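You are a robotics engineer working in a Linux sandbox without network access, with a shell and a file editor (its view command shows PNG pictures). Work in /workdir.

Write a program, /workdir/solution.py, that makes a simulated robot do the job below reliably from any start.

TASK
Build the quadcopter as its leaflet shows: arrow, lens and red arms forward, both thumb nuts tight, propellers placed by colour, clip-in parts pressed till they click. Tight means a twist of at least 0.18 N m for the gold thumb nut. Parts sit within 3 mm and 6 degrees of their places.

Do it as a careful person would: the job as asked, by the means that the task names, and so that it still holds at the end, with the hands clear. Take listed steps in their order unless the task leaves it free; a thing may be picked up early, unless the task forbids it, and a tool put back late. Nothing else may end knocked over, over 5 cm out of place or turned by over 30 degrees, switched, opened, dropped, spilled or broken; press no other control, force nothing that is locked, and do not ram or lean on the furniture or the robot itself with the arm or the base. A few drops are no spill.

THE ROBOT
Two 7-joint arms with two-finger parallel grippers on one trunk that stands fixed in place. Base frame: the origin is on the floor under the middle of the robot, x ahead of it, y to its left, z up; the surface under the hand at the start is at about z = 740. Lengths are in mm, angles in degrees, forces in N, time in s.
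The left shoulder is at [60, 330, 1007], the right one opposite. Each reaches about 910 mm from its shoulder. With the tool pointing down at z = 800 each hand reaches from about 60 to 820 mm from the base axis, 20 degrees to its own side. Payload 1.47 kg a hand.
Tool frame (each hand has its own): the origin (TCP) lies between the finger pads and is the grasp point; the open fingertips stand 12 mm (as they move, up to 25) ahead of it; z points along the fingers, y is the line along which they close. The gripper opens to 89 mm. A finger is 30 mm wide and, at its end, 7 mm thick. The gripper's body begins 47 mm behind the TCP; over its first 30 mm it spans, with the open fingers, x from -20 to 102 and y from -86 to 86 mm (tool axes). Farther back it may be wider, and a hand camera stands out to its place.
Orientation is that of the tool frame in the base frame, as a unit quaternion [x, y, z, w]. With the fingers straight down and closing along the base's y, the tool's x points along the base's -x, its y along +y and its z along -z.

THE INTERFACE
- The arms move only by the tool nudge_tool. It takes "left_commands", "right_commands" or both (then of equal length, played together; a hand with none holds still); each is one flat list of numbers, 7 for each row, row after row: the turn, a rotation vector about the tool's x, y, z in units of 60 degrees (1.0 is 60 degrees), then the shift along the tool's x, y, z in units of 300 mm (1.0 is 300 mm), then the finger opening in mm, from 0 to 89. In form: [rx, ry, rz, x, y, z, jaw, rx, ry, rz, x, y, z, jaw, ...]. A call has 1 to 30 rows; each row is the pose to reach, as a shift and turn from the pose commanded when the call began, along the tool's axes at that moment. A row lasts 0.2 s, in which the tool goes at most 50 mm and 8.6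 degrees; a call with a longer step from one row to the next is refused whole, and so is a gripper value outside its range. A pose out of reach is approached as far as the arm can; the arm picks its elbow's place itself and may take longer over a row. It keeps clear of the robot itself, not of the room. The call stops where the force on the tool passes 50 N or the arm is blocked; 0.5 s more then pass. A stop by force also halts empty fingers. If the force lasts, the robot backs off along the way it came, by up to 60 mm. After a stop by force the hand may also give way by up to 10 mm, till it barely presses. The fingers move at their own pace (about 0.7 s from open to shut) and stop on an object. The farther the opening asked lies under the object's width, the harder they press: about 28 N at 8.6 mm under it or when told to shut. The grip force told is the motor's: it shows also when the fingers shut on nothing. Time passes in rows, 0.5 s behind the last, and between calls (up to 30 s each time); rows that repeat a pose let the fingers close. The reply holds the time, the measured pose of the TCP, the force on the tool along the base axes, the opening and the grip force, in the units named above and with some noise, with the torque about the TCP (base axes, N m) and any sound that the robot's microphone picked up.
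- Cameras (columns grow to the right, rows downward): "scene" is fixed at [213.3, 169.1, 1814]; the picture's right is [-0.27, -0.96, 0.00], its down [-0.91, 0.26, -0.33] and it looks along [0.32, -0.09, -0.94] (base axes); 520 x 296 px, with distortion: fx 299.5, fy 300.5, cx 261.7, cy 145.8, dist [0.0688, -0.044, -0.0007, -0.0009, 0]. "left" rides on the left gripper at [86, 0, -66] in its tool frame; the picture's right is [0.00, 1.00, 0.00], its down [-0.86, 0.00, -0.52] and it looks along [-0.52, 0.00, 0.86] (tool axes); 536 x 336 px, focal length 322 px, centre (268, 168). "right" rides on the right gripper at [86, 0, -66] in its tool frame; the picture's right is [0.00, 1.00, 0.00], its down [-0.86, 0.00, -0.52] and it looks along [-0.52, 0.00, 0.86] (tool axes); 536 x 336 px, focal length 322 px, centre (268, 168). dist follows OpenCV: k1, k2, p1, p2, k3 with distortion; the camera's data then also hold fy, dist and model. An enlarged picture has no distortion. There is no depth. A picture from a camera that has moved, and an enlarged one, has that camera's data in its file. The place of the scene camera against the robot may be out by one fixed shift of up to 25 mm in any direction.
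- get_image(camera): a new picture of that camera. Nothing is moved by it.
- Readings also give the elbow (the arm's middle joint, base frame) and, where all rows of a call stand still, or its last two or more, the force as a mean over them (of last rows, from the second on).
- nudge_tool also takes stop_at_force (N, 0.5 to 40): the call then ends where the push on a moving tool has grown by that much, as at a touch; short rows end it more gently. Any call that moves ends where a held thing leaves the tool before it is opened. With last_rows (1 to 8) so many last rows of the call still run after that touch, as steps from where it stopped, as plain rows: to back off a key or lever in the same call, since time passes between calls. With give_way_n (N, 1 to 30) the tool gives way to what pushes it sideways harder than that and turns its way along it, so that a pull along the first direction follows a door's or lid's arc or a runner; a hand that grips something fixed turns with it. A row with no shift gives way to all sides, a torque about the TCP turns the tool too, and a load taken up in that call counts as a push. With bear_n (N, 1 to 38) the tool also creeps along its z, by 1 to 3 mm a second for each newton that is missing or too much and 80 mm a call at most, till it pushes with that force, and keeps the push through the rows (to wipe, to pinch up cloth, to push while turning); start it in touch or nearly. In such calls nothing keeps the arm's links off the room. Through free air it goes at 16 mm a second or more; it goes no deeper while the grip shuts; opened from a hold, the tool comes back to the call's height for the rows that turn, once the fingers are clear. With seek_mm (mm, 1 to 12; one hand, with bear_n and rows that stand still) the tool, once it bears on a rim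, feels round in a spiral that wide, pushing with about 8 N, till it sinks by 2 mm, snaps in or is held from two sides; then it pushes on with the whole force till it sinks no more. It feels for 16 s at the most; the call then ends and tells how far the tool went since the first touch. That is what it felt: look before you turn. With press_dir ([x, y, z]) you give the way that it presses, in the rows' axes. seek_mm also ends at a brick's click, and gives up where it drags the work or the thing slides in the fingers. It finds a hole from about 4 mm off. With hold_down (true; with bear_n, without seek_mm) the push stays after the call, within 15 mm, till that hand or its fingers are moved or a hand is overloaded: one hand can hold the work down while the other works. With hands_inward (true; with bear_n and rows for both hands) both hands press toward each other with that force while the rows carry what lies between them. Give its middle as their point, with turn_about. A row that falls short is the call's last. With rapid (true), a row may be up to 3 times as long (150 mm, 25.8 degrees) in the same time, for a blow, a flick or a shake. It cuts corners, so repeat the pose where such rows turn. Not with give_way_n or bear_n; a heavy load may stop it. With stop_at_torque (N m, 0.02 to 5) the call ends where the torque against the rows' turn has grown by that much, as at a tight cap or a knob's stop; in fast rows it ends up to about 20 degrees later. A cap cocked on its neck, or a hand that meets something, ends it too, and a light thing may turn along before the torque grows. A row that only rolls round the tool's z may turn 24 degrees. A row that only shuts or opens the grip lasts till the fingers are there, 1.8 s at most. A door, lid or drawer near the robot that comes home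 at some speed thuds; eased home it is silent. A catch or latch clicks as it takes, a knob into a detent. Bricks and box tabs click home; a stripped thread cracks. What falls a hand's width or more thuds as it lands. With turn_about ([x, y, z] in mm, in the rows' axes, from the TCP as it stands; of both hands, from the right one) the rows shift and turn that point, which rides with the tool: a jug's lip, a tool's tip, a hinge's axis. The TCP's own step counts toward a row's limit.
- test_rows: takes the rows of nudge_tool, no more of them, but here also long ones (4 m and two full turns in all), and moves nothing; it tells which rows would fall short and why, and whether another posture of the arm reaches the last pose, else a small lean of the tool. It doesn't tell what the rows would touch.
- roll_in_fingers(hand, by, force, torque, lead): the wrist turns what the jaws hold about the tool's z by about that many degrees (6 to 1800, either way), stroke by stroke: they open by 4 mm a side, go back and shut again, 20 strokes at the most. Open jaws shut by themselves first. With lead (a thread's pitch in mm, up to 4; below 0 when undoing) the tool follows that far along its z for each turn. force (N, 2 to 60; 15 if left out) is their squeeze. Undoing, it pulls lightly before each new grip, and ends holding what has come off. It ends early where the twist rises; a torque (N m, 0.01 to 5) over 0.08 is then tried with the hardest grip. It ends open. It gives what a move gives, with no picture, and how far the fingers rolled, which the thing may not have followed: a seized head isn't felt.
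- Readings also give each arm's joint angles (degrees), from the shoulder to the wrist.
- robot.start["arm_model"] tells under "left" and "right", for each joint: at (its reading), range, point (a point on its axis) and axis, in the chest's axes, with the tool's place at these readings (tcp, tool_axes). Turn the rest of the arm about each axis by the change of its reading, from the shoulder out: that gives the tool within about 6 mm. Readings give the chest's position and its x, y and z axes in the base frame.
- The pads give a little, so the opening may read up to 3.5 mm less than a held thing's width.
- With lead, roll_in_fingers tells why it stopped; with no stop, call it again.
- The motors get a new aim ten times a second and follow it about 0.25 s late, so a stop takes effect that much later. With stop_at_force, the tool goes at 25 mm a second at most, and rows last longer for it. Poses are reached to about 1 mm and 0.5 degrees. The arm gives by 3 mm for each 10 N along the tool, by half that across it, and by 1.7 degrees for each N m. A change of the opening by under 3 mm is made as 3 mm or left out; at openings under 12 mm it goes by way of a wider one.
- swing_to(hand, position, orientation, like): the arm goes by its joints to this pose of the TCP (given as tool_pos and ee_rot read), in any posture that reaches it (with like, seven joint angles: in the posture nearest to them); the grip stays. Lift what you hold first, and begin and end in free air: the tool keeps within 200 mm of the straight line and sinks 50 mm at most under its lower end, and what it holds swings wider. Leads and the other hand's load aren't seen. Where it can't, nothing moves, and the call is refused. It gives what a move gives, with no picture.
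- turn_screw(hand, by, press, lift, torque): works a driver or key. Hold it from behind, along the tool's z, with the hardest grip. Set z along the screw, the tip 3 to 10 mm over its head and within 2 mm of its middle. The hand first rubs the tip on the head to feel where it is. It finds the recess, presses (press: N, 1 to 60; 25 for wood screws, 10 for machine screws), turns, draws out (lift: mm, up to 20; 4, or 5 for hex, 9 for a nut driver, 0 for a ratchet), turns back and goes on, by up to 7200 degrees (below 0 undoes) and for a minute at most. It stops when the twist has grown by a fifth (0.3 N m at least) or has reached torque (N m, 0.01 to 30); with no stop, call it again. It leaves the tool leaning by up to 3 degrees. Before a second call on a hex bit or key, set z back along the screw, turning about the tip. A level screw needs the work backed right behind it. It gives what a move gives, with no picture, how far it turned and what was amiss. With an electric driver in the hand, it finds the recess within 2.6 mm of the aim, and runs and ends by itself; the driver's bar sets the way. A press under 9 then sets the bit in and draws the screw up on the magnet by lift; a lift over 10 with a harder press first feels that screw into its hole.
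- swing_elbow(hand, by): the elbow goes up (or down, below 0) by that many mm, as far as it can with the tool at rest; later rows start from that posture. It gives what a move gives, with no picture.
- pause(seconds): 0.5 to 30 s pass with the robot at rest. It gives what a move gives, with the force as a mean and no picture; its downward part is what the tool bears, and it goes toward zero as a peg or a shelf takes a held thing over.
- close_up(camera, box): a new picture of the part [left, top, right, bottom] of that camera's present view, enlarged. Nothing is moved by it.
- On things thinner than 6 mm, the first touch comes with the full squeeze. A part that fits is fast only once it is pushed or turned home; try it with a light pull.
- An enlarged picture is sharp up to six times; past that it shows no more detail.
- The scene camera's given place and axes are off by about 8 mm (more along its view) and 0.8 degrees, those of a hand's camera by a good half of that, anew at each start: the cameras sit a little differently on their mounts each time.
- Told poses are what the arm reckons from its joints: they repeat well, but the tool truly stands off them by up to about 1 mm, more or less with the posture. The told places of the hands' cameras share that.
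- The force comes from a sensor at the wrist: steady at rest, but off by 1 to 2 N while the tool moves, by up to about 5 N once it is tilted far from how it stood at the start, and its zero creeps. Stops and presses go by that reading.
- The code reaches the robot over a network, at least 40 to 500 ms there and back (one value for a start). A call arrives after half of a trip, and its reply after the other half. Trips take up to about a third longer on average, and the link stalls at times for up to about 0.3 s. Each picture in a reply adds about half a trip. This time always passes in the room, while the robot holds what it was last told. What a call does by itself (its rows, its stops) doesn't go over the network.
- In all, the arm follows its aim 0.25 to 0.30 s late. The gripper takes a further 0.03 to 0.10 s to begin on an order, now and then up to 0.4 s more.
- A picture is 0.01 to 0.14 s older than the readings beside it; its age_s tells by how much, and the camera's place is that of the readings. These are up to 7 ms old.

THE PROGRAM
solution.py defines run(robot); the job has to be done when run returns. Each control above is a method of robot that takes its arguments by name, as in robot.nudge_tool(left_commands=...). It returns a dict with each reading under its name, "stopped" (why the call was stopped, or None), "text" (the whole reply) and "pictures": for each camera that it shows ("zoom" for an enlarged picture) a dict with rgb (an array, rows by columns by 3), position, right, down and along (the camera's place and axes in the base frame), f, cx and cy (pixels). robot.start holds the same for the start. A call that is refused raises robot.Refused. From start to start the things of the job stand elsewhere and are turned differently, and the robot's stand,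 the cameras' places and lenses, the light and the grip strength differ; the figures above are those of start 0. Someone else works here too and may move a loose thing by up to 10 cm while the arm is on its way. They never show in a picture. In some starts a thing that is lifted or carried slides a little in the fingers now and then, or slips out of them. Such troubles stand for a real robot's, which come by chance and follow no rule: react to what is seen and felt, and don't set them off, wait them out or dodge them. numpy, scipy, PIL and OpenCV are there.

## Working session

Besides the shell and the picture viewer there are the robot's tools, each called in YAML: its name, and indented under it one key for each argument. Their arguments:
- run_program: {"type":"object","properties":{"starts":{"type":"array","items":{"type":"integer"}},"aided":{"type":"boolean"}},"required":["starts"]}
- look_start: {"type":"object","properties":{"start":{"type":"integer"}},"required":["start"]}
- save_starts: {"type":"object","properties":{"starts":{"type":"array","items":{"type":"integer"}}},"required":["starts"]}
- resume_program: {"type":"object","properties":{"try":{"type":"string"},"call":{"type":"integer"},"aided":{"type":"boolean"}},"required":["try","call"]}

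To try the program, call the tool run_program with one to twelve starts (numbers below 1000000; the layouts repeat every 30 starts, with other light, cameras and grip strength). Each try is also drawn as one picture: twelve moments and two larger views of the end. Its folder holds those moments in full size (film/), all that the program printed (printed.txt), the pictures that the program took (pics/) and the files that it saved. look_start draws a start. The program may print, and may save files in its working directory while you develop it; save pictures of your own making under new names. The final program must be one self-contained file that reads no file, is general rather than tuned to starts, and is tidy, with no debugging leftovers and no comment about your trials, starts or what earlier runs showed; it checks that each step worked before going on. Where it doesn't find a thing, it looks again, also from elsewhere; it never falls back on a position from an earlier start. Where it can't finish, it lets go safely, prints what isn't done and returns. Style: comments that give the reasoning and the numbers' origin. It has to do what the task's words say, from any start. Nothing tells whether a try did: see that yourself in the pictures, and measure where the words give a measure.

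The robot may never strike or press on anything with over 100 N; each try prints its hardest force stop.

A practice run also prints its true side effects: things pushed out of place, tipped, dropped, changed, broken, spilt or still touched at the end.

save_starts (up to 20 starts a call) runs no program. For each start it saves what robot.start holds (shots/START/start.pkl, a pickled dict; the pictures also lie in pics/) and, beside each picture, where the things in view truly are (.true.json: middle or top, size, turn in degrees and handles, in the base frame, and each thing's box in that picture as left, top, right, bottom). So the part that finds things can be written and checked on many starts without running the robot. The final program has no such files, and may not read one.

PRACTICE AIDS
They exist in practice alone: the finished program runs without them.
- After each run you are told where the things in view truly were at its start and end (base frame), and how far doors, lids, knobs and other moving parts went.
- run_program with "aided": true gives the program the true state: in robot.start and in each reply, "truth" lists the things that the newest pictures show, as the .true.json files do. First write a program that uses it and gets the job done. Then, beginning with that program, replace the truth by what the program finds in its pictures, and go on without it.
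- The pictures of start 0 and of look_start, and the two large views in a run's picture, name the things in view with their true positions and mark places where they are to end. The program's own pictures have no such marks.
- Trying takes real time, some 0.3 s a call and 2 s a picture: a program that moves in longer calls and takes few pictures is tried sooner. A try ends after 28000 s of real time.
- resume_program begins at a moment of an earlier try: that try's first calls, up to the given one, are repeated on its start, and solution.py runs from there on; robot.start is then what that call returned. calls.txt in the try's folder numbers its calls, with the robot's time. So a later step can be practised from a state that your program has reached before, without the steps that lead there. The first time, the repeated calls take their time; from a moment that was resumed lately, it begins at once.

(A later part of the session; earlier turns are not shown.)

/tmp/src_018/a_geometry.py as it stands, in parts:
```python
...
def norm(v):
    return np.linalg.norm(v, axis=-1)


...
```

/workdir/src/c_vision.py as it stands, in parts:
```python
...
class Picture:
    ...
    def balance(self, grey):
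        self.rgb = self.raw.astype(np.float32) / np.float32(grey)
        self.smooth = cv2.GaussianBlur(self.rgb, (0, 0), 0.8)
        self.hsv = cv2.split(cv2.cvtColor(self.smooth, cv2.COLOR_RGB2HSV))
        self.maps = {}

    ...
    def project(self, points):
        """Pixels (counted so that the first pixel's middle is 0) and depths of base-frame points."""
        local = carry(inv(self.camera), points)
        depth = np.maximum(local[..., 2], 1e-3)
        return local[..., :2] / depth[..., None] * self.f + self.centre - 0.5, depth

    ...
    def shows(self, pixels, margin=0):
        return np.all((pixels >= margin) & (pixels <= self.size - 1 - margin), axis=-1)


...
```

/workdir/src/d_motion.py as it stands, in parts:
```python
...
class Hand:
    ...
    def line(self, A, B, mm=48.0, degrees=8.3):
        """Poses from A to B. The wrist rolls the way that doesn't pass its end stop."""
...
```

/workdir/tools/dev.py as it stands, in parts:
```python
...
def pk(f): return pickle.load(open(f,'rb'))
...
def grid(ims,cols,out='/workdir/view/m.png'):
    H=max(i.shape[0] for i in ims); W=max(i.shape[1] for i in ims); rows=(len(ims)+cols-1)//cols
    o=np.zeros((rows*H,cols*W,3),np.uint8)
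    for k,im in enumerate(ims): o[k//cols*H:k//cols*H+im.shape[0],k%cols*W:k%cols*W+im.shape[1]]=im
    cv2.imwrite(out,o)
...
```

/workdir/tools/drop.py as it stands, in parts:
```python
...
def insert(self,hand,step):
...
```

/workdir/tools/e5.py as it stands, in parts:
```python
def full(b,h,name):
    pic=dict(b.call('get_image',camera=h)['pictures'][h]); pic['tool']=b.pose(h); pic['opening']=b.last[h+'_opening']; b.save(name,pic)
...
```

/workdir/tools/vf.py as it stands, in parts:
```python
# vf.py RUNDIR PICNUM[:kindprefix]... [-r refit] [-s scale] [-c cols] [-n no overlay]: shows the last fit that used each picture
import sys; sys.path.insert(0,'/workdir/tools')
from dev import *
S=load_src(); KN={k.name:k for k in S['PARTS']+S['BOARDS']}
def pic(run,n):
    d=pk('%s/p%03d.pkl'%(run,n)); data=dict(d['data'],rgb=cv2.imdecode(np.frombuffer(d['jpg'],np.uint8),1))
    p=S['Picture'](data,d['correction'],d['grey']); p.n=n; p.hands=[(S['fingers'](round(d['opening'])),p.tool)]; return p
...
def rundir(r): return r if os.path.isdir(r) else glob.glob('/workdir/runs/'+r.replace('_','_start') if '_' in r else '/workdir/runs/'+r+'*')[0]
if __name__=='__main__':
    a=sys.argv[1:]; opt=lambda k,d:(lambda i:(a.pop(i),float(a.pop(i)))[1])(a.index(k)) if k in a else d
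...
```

View /workdir/view/m.png

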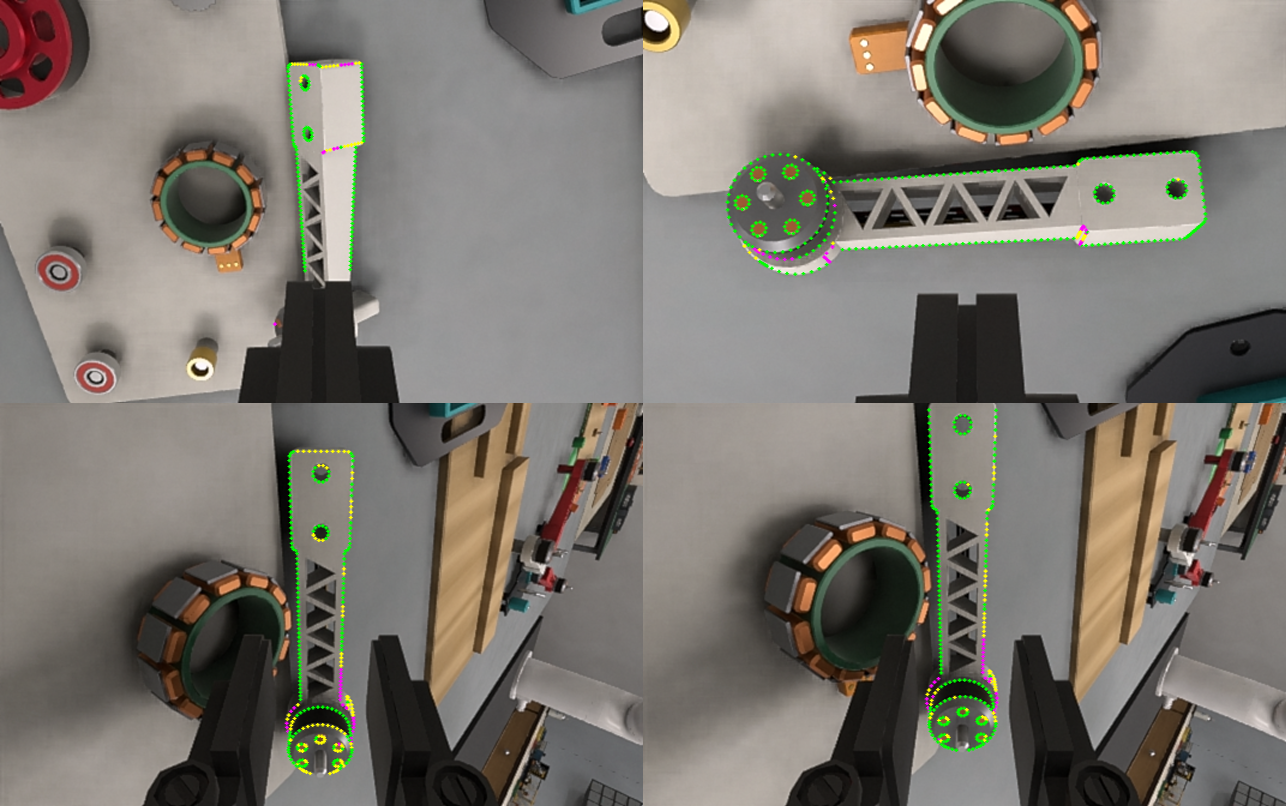

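```bash
cd /workdir && cat > tools/mos.py <<'E'
import sys; sys.path.insert(0,'/workdir/tools')
from vf import *
def mosaic(run,res=3):
    st=pk(glob.glob(run+'/s_hub_*')[0]); P=[pic(run,n) for n in range(1,7)]
    for p in P:
        h=pk('%s/p%03d.pkl'%(run,p.n))['hand']; c,g,_=st['hands'][h]; p.camera=p.told@c; p.balance(g)
    xs=np.arange(1000,180,-res); ys=np.arange(760,-760,-res)
    G=np.dstack([*np.meshgrid(ys,xs)[::-1],np.full((len(xs),len(ys)),st['level'])])
    out=np.zeros(G.shape,np.float32); best=np.full(G.shape[:2],1e9)
    for p in P:
        px=p.project(G)[0]; hid=S['sample'](S['cover'](p,p.hands,10),px)>0
        d=np.where(p.shows(px)&~hid,np.linalg.norm(px-p.centre,axis=-1),1e9); m=d<best
        out[m]=S['sample'](p.rgb,px)[m]; best[m]=d[m]
    return out,P,G,st
if __name__=='__main__':
    ims=[]
    for r in sys.argv[1:]:
        o=mosaic(rundir(r))[0]; im=np.clip(o*140,0,255).astype(np.uint8)[...,::-1].copy()
        for y in (400,-400,0): cv2.line(im,((760-y)//3,0),((760-y)//3,300),(0,255,255),1)
        cv2.putText(im,r,(5,15),0,.5,(0,0,255),2); ims.append(im)
    grid(ims,3)
E
python3 tools/mos.py 028_181 028_184 028_186 028_188 017_69 026_155 026_157 026_164 026_166 026_168 026_175 026_178
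```

```text
(no output)
```

View /workdir/view/m.png

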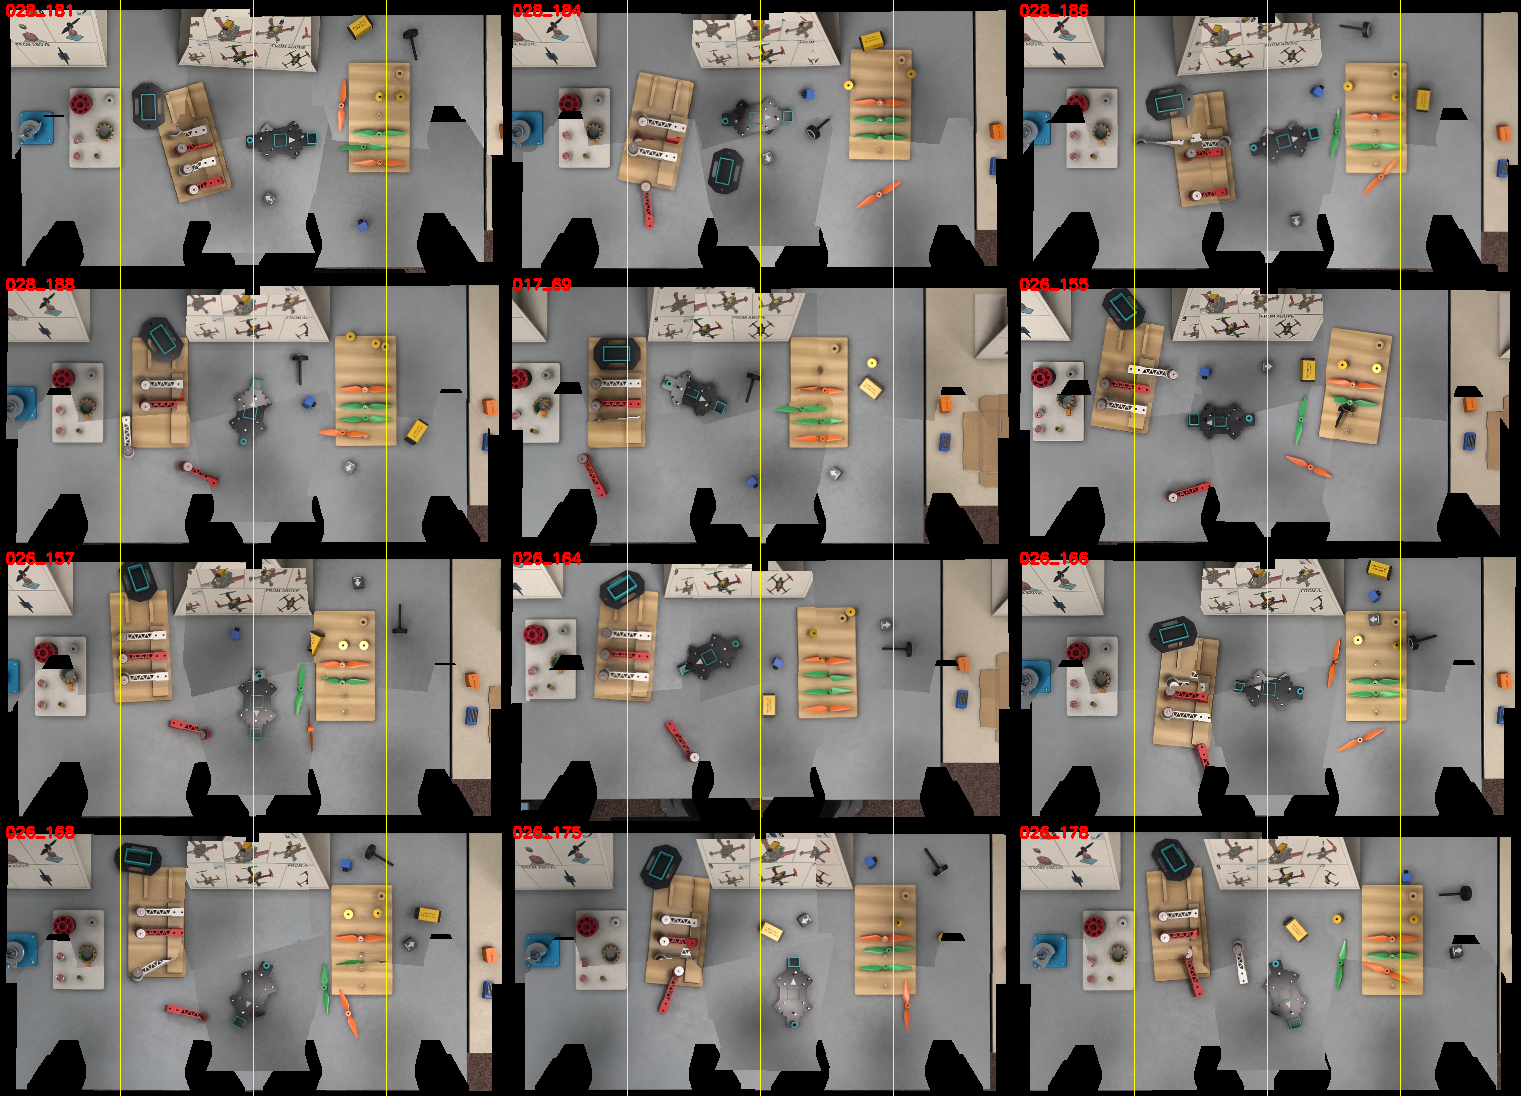

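```bash
cd /workdir; wc -l src/*.py; cat src/a_geometry.py src/b_parts.py
```

```text
   189 src/a_geometry.py
   212 src/b_parts.py
   371 src/c_vision.py
   229 src/d_motion.py
   224 src/e_bench.py
   369 src/f_plans.py
   314 src/g_handling.py
   449 src/h_job.py
  2357 total
"""Builds the quadcopter of the leaflet with two arms and their hand cameras."""
import functools
import heapq
import itertools
import re

import cv2
import numpy as np
from scipy.optimize import least_squares
from scipy.spatial import ConvexHull, cKDTree
from scipy.spatial.transform import Rotation

# ---------------------------------------------------------------------------
# Poses are 4 x 4 matrices; lengths are in mm and angles in degrees.
# ---------------------------------------------------------------------------
X, Y, Z = np.eye(3)


def pose(p=(0, 0, 0), R=None):
    T = np.eye(4)
    T[:3, 3] = p
    if R is not None:
        T[:3, :3] = R
    return T


def shift(x=0.0, y=0.0, z=0.0):
    return pose((x, y, z))


def turn(axis, degrees):
    return pose(R=cv2.Rodrigues(np.radians(degrees) * unit(axis))[0])


def inv(T):
    return pose(-T[:3, :3].T @ T[:3, 3], T[:3, :3].T)


def carry(T, points):
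    return np.asarray(points, float) @ T[:3, :3].T + T[:3, 3]


def norm(v):
    return np.linalg.norm(v, axis=-1)


def unit(v):
    v = np.asarray(v, float)
    return v / np.maximum(norm(v), 1e-12)[..., None]


def twist(T):
    """A pose as six numbers: rotation vector (radians), then shift."""
    return np.r_[Rotation.from_matrix(T[:3, :3]).as_rotvec(), T[:3, 3]]


def untwist(v):
    return pose(v[3:], cv2.Rodrigues(np.array(v[:3], float))[0])


def angle_between(a, b):
    return np.degrees(np.arccos(np.clip(unit(a) @ unit(b), -1, 1)))


def gap(A, B):
    """Distance and angle between two poses."""
    v = twist(inv(A) @ B)
    return norm(v[3:]), np.degrees(norm(v[:3]))


def heading(v):
    return np.degrees(np.arctan2(v[1], v[0]))


def wrap(degrees):
    return (degrees + 180) % 360 - 180


def turned_about(T, point, rotation):
    """T turned about a point, by a rotation given in the outer frame."""
    return pose(point) @ rotation @ pose(-np.asarray(point)) @ T


def swing(a, b):
    """The least rotation that takes direction a to direction b."""
    axis = np.cross(unit(a), unit(b))
    if norm(axis) < 1e-9:
        axis = np.cross(a, X if abs(unit(a)[0]) < 0.9 else Y)
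    return turn(axis, angle_between(a, b))


class Shape:
    """A union of convex solids, each given as (colour, corner points).

    It serves the vision (outlines and what hides them) and the planning
    (what a finger would touch) alike.
    """

    def __init__(self, solids):
        self.solids = [(colour, np.asarray(points, float)) for colour, points in solids]
        self.colours = [colour for colour, _ in solids]
        planes, self.first, samples = [], [], []
        for index, (_, points) in enumerate(self.solids):
            hull = ConvexHull(points)
            self.first.append(sum(map(len, planes)))
            _, faces = np.unique(hull.equations.round(4), axis=0, return_index=True)
            planes.append(hull.equations[faces])
            for i, neighbours in enumerate(hull.neighbors):
                for k, j in enumerate(neighbours):
                    n1, n2 = hull.equations[i, :3], hull.equations[j, :3]
                    if j < i or n1 @ n2 > 0.9999:
                        continue
                    a, b = points[np.delete(hull.simplices[i], k)]
                    count = max(1, round(norm(b - a) / 2.0))
                    samples += [np.r_[a + (b - a) * (m + 0.5) / count, unit(b - a), n1, n2,
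                                      norm(b - a) / count, index] for m in range(count)]
        self.planes = np.vstack(planes).astype(np.float32)
        # One row for every 2 mm of edge: place, direction, both faces' normals, length, solid.
        self.edges = np.array(samples)
        self.points = np.vstack([points for _, points in self.solids])
        self.low, self.high = self.points.min(0), self.points.max(0)
        self.middle = (self.low + self.high) / 2
        self.radius = norm(self.points - self.middle).max()
        probes = np.vstack([self.points, self.edges[:, :3]])
        self.probes = probes[np.unique(np.round(probes / 2), axis=0, return_index=True)[1]]

    def cast(self, eye, rays):
        """For each ray from the eye: distance to the first solid hit (or inf) and its index."""
        slope = rays.astype(np.float32) @ self.planes[:, :3].T
        slope[np.abs(slope) < 1e-7] = 1e-7
        along = -(self.planes[:, :3] @ eye + self.planes[:, 3]).astype(np.float32) / slope
        enter = np.maximum.reduceat(np.where(slope < 0, along, -np.inf), self.first, axis=1)
        leave = np.minimum.reduceat(np.where(slope > 0, along, np.inf), self.first, axis=1)
        enter = np.where((enter < leave) & (enter > 0), enter, np.inf)
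        return enter.min(1), enter.argmin(1)

    def clearance(self, points):
        """A lower bound of each point's distance from the shape; negative inside."""
        heights = points.astype(np.float32) @ self.planes[:, :3].T + self.planes[:, 3]
        return np.maximum.reduceat(heights, self.first, axis=1).min(1)


def room(shape, T, others, enough=8.0):
    """The least distance from a shape at T to any of the other (shape, pose) pairs, up to enough."""
    least = enough
    for other, place in others:
        into = inv(place) @ T
        if norm(carry(into, shape.middle) - other.middle) < shape.radius + other.radius + least:
            for solid, points in ((other, carry(into, shape.probes)), (shape, carry(inv(into), other.probes))):
                near = points[np.all((points > solid.low - least) & (points < solid.high + least), axis=1)]
                if len(near):
                    least = min(least, float(solid.clearance(near).min()))
    return least


def lowest(shape, T):
    return carry(T, shape.points)[:, 2].min()


def prism(outline, z0, z1):
    return [(x, y, z) for x, y in outline for z in (z0, z1)]


def rectangle(width, length, x=0.0, y=0.0, corner=0.0):
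    """Outline of a rectangle, with rounded corners of that radius."""
    if not corner:
        return [(x + a * width / 2, y + b * length / 2) for a in (-1, 1) for b in (-1, 1)]
    return [(x + a * (width / 2 - corner + corner * np.cos(t)), y + b * (length / 2 - corner + corner * np.sin(t)))
            for a in (-1, 1) for b in (-1, 1) for t in np.radians([0, 30, 60, 90])]


def circle(diameter, x=0.0, y=0.0, sides=20):
    # The polygon is made a little larger, so that it is as often outside the circle as inside.
    r = diameter / 2 * (1 + (np.pi / sides) ** 2 / 3)
    return [(x + r * np.cos(t), y + r * np.sin(t)) for t in np.arange(sides) * 2 * np.pi / sides]


def bevelled(outline, z0, z1, bevel):
    """A prism whose top edge is broken by that much."""
    outline = np.array(outline)
    middle, half = outline.mean(0), np.ptp(outline, axis=0) / 2
    return prism(outline, z0, z1 - bevel) + prism(middle + (outline - middle) * (1 - bevel / half), z1, z1)[::2]


def walls(width, length, thickness, z0, z1, y=0.0):
    """The four walls of an open teal frame with these outer measures."""
    return [("teal", prism(outline, z0, z1)) for s in (-1, 1) for outline in (
        rectangle(thickness, length, s * (width - thickness) / 2, y),
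        rectangle(width, thickness, 0, y + s * (length - thickness) / 2))]


# ---------------------------------------------------------------------------
# The kit. All measures were taken from enlarged pictures of its parts. Each part's z points up
# and its y forward when it is in place, and its origin lies in its underside.
# ---------------------------------------------------------------------------
def disc(diameter, z, x=0.0, y=0.0):
    """A hole's mouth, as a flat mark."""
    return "hole", prism(circle(diameter, x, y, 12), z, z + 0.02)


def level(outline, z):
    return [(x, y, z) for x, y in outline]


def hub_solids():
    plate = [prism(outline, 8.6, 12) for outline in (
        rectangle(79.8, 60), rectangle(59.7, 131.7, corner=4), rectangle(37.7, 204.6, 0, 2.5, 4))]
    plate += [carry(turn(Z, a), prism(rectangle(29.7, 137.6, corner=4), 8.6, 12)) for a in (45, -45)]
    pins = [carry(turn(Z, a), prism(circle(5, r, 0, 8), 12, 29)) for a in (45, 135, 225, 315) for r in (37.5, 58.5)]
    studs = [prism(circle(6, 0, y, 8), 12, 48.5) for y in (-56, 56)]
    return ([("black", solid) for solid in plate] + [("steel", solid) for solid in pins + studs]
            + walls(36.55, 36.55, 1.85, 12, 17.3) + walls(32.7, 28.5, 2.95, 12, 21.5, 90)
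            + [("teal", prism(circle(17.7, 0, -87), 12, 33.2)), disc(8.3, 33.2, 0, -87),
               ("white", prism([(-8.3, 25.8), (8.3, 25.8), (0, 44.5)], 12, 12.8)),
               ("foot", prism(rectangle(14, 186), 0, 8.6))])


def arm_solids(colour):
    """x runs outward; the holes at -62.5 and -41.5 go on the pins, the motor stands at 50."""
    beam = prism([(-34.6, -9), (-34.6, 9)], 15, 34) + prism([(38, -9), (38, 9)], 22.6, 34)
    dots = [("copper", carry(shift(50) @ turn(Z, a), prism(circle(3.9, 8.85, 0, 10), 52.4, 52.42))) for a in range(0, 360, 60)]
    return [(colour, prism(rectangle(35.2, 21.9, -52.2, 0, 2), 12.1, 34)), (colour, beam),
            (colour, prism(circle(31.6, 50), 23.5, 34)), ("foot", prism(rectangle(8, 10, 51), 0, 23.5)),
            ("steel", prism(circle(26, 50), 34, 37.6)), ("black", prism(circle(27.4, 50), 37.6, 48.9)),
            ("pale", prism(circle(27.4, 50), 48.9, 49.7) + level(circle(22.7, 50), 52.4)),
            ("steel", prism(circle(5, 50, 0, 8), 52.4, 62)), disc(5.7, 34, -62.5), disc(5.7, 34, -41.5)] + dots


BLADE_LEVEL = 5.25  # 2 mm under the middle of a propeller's hub, which alone tells its top from its underside


def propeller_solids(colour, hand):
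    """The blades lie along x; hand is the sense of their pitch."""
    stations = [(7, 6.6, 4), (13, 9.2, 4.6), (20, 16.1, 6.3), (28, 18.5, 5.5), (40, 16.4, 3.6), (58, 11.1, 1.6),
                (76, 5.9, 0.7)]  # radius, chord, rise across the chord
    cuts = [[(r, u * chord / 2, BLADE_LEVEL + hand * u * rise / 2 + v / 2) for u in (-1, 1) for v in (-1, 1)]
            for r, chord, rise in stations]
    blades = [(colour, carry(turn(Z, a), cuts[i] + cuts[i + 1])) for a in (0, 180) for i in range(len(cuts) - 1)]
    return [(colour, bevelled(circle(15.6), 0, 14.5, 0.3)), disc(5.2, 14.5), disc(5.2, -0.02)] + blades


def plate_solids():
    corners = [(45.9, 43.5), (44.2, 47), (17.3, 66.8), (14.3, 67.8)]
    outline = [(a * x, b * y) for a in (-1, 1) for b in (-1, 1) for x, y in corners]
    return [("black", prism(outline, 0, 3))] + walls(41.05, 74.9, 3.1, 3, 14)


def controller_solids():
    return [("dark", bevelled(rectangle(32, 32, corner=3), 0, 16, 1)), ("green", prism(rectangle(32, 32, corner=3), -0.02, 0)),
            ("white", prism([(-9.2, 0.9), (9.2, 0.9), (0, 13.1)], 16, 16.02)),
            ("white", prism(rectangle(6.2, 9, 0, -3.6), 16, 16.02))]


def battery_solids():
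    def piece(width, height, y0, y1):
        return carry(shift(z=13) @ turn(X, -90), prism(rectangle(width, height, corner=2), y0, y1))
    return [("gold", piece(34.3, 26.4, -27, 27)), ("black", piece(33.7, 26, 27, 33.8)),
            ("black", piece(33.7, 26, -33.8, -27))]


def camera_solids():
    lens = carry(shift(z=20.5) @ turn(X, -90), prism(circle(13.8), 10, 20.8))
    return [("blue", bevelled(rectangle(25.7, 21.7, corner=2), 0, 30.2, 1)), ("black", lens)]


def nut_solids():
    return [("gold", prism(circle(25.7), 12, 21.7)), ("gold", prism(circle(15.9), 0.2, 12)),
            disc(6.6, 21.7), disc(6.6, 0.18)]


def mast_solids():
    return [("black", prism(circle(7.5, sides=12), 1, 71) + level(circle(5.5, sides=12), 0)),
            ("black", level(circle(7.5, sides=12), 66.6) + level(circle(15.2, sides=12), 71.1)),
            ("black", prism(circle(43.6), 71.1, 81.4) + level(circle(37.7), 84.4))]


def arm_board_solids():
    """With the block for the arms' roots and two rails for the top plate."""
    return [("wood", prism(rectangle(330, 170, corner=4), 0, 8)), ("wood", prism(rectangle(216, 42, -49, -51), 8, 20)),
            ("wood", prism(rectangle(86, 10, 111, 35), 8, 18)), ("wood", prism(rectangle(86, 10, 111, -35), 8, 18))]


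def propeller_board_solids():
    """With four pegs on spacers and a holder for the mast."""
    solids = [("wood", prism(rectangle(330, 180, corner=4), 0, 8)), ("wood", prism(circle(24, 130, -60, 12), 8, 28))]
    for x in (-140, -90, -40, 10):
        solids += [("wood", prism(circle(14, x, 0, 8), 8, 14)), ("steel", prism(circle(4, x, 0, 6), 14, 25))]
    return solids


class Pinch:
    """A place where the fingers can take a part.

    middle and half give the box of the part that lies between the pads, across the line along
    which they close. cost ranks the pinches of a part; only a firm one can press the part home.
    """

    def __init__(self, middle, across, width, half, cost=0.0, firm=True):
        self.middle, self.across, self.width = np.array(middle, float), unit(across), width
        self.half, self.cost, self.firm = np.array(half, float), cost, firm


class Kind:
    """A kind of part.

    keys: the colours by which it is first noticed. rests: the part's directions that can point up
    when it lies still, the usual one first. folds: how many turns about z look the same (0 for a
    round part).
    """

    def __init__(self, name, solids, keys, count, rests, folds, pinches=()):
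        self.name, self.shape, self.keys, self.count = name, Shape(solids), keys.split(), count
        self.rests, self.folds, self.pinches = unit(rests), folds, pinches


def all_round(z, width, half, cost=0.0, firm=True):
    return [Pinch((0, 0, z), carry(turn(Z, a), Y), width, (0, 0, half), cost, firm) for a in range(0, 180, 15)]


HUB_PINCHES = [Pinch((0, 0, 10.3), X, 80, (0, 15, 1.7)), Pinch((0, -84, 10.3), X, 37.7, (0, 15, 1.7), 2),
               Pinch((0, 86, 10.3), X, 37.7, (0, 15, 1.7), 2)]
PLATE_PINCHES = ([Pinch((0, y, 9), X, 41, (0, 15, 5), abs(y) / 25) for y in (0, -14, 14, -28, 28)]
                 + [Pinch((x, 0, 9), Y, 75, (8, 0, 5), 0.5 + abs(x) / 25) for x in (0, -13, 13)]
                 + [Pinch((0, y, 1.5), Z, 3, (12, 8, 0), 2, False) for y in (-58, 58)])
ARM_PINCHES = ([Pinch((x, 0, 27), Y, 18, (15, 0, 6), cost) for x, cost in ((-16, 0), (0, 0.3), (16, 0.6))]
               + [Pinch((-52, 0, 25), Y, 22, (15, 0, 9), 0.8), Pinch((-52, 0, 23), Z, 22, (15, 9, 0), 1, False),
                  Pinch((0, 0, 26), Z, 16.5, (15, 9, 0), 1, False), Pinch((50, 0, 28.7), Y, 31.6, (0, 0, 5), 1.5, False)])
# A blade is taken by its faces only: held edge to edge it would flip over between the pads.
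PROPELLER_PINCHES = ([Pinch((0, 0, 7.3), Y, 15.6, (0, 0, 7)), Pinch((0, 0, 7.3), Z, 14.5, (6, 6, 0), 1, False)]
                     + [Pinch((x, 0, BLADE_LEVEL), Z, 5, (12, 6, 0), 2, False) for x in (-45, 45)]
                     + all_round(14, 15.6, 0.5, 2, False)[2::2])
BATTERY_PINCHES = ([Pinch((0, y, 17), X, 34.3, (0, 12, 7), abs(y) / 20) for y in (0, -12, 12, -24, 24)]
                   + [Pinch((0, 0, 17), Y, 67.6, (12, 0, 7), 0.6), Pinch((0, 0, 13), Z, 26.4, (14, 20, 0), 1, False)])
NUT_PINCHES = all_round(16.9, 25.7, 4.8) + all_round(5.5, 15.9, 5.3, 0.5, False)
CAMERA_PINCHES = [Pinch((0, 0, 21), X, 25.7, (0, 9, 8)), Pinch((0, 5, 20.5), Y, 31.7, (6, 0, 6), 1.5),
                  Pinch((0, 0, 15.1), Z, 30.2, (10, 9, 0), 1, False)]
MAST_PINCHES = all_round(76.3, 43.6, 5) + all_round(40, 7.5, 15, 1, False)
CONTROLLER_PINCHES = [Pinch((0, 0, 11), X, 32, (0, 13, 4)), Pinch((0, 0, 11), Y, 32, (13, 0, 4)),
                      Pinch((0, 0, 5), X, 32, (0, 13, 4), 0.5, False), Pinch((0, 0, 5), Y, 32, (13, 0, 4), 0.5, False),
                      Pinch((0, 0, 8), Z, 16, (13, 13, 0), 1, False)]

ARM_BOARD = Kind("arm board", arm_board_solids(), "wood", 1, [Z], 2)
PROPELLER_BOARD = Kind("propeller board", propeller_board_solids(), "wood", 1, [Z], 2)
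HUB = Kind("hub plate", hub_solids(), "teal", 1, [Z], 1, HUB_PINCHES)
PLATE = Kind("top plate", plate_solids(), "teal", 1, [Z], 2, PLATE_PINCHES)
RED_ARM = Kind("red arm", arm_solids("red"), "red", 2, [Z, Y, -Y], 1, ARM_PINCHES)
WHITE_ARM = Kind("white arm", arm_solids("white"), "white", 2, [Z, Y, -Y], 1, ARM_PINCHES)
ORANGE = Kind("orange propeller", propeller_solids("orange", -1), "orange", 2, [Z, Y, -Z], 2, PROPELLER_PINCHES)
GREEN = Kind("green propeller", propeller_solids("green", 1), "green", 2, [Z, Y, -Z], 2, PROPELLER_PINCHES)
BATTERY = Kind("battery", battery_solids(), "gold", 1, [Z, X, -X, Y, -Y, -Z], 2, BATTERY_PINCHES)
NUT = Kind("thumb nut", nut_solids(), "gold", 2, [Z, -Z, X], 0, NUT_PINCHES)
CAMERA = Kind("nose camera", camera_solids(), "blue", 1, [Z, X, -X, Y, -Y, -Z], 1, CAMERA_PINCHES)
MAST = Kind("GPS mast", mast_solids(), "black", 1, [X, (1, 0, 0.25), -Z], 0, MAST_PINCHES)
CONTROLLER = Kind("flight controller", controller_solids(), "white green", 1, [Z, X, -X, Y, -Y, -Z], 1, CONTROLLER_PINCHES)
PROPELLERS, ARMS = [ORANGE, GREEN], [RED_ARM, WHITE_ARM]
# Large things come first, so that their pixels are not taken for small ones.
PARTS = [HUB, PLATE, RED_ARM, WHITE_ARM, ORANGE, GREEN, BATTERY, NUT, CAMERA, MAST, CONTROLLER]
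BOARDS = [ARM_BOARD, PROPELLER_BOARD]


# ---------------------------------------------------------------------------
# The hand, in the tool frame
# ---------------------------------------------------------------------------
LENS = pose((86.4, 0, -66.1), Rotation.from_matrix([[0, -0.8559, -0.5171], [1, 0, 0], [0, -0.5171, 0.8559]]).as_matrix())


def tip_reach(opening):
    """How far the fingertips stand ahead of the TCP; felt by touching the bench."""
    return float(np.interp(opening, [0, 20, 35, 50, 70, 89], [24.6, 25, 24.3, 22.5, 18.2, 12]))


def finger_solids(opening):
    """Pad, its backing and the links of both fingers."""
    tip, half = tip_reach(opening), opening / 2
    elbow = np.interp(opening, [0, 20, 89], [56, 62, 88]), np.interp(opening, [0, 20, 89], [-38, -42, -68])
    solids = []
    for s in (-1, 1):
        solids += [prism(rectangle(30, 7, 0, s * (half + 3.5)), tip - 40, tip),
                   prism(rectangle(18, 6.5, 0, s * (half + 10.2)), tip - 40, tip - 8),
                   prism(rectangle(30, 17, 0, s * (half + 8.5)), tip - 54, tip - 39),
                   [(x, s * y, z) for x in (-11, 11) for y, z in (
                       (half + 17, tip - 42), (half + 5, tip - 50), elbow, (50, -88))]]
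    return [("black", solid) for solid in solids]


def hand_solids(opening):
    """The fingers, the gripper's body with its plug, the camera on its stalk, and the wrist."""
    body = level(rectangle(44, 106), -46) + level(rectangle(76, 100), -155)
    stalk = prism(rectangle(36, 30, 88), -92, -50) + level(rectangle(10, 12, 35), -140)
    return finger_solids(opening) + [("body", solid) for solid in (
        body, stalk, prism(rectangle(30, 32, -42), -118, -82), prism(circle(100, sides=8), -290, -155))]


@functools.lru_cache(maxsize=None)
def fingers(opening):
    return Shape(finger_solids(opening))


@functools.lru_cache(maxsize=None)
def whole_hand(opening):
    return Shape(hand_solids(opening))
```

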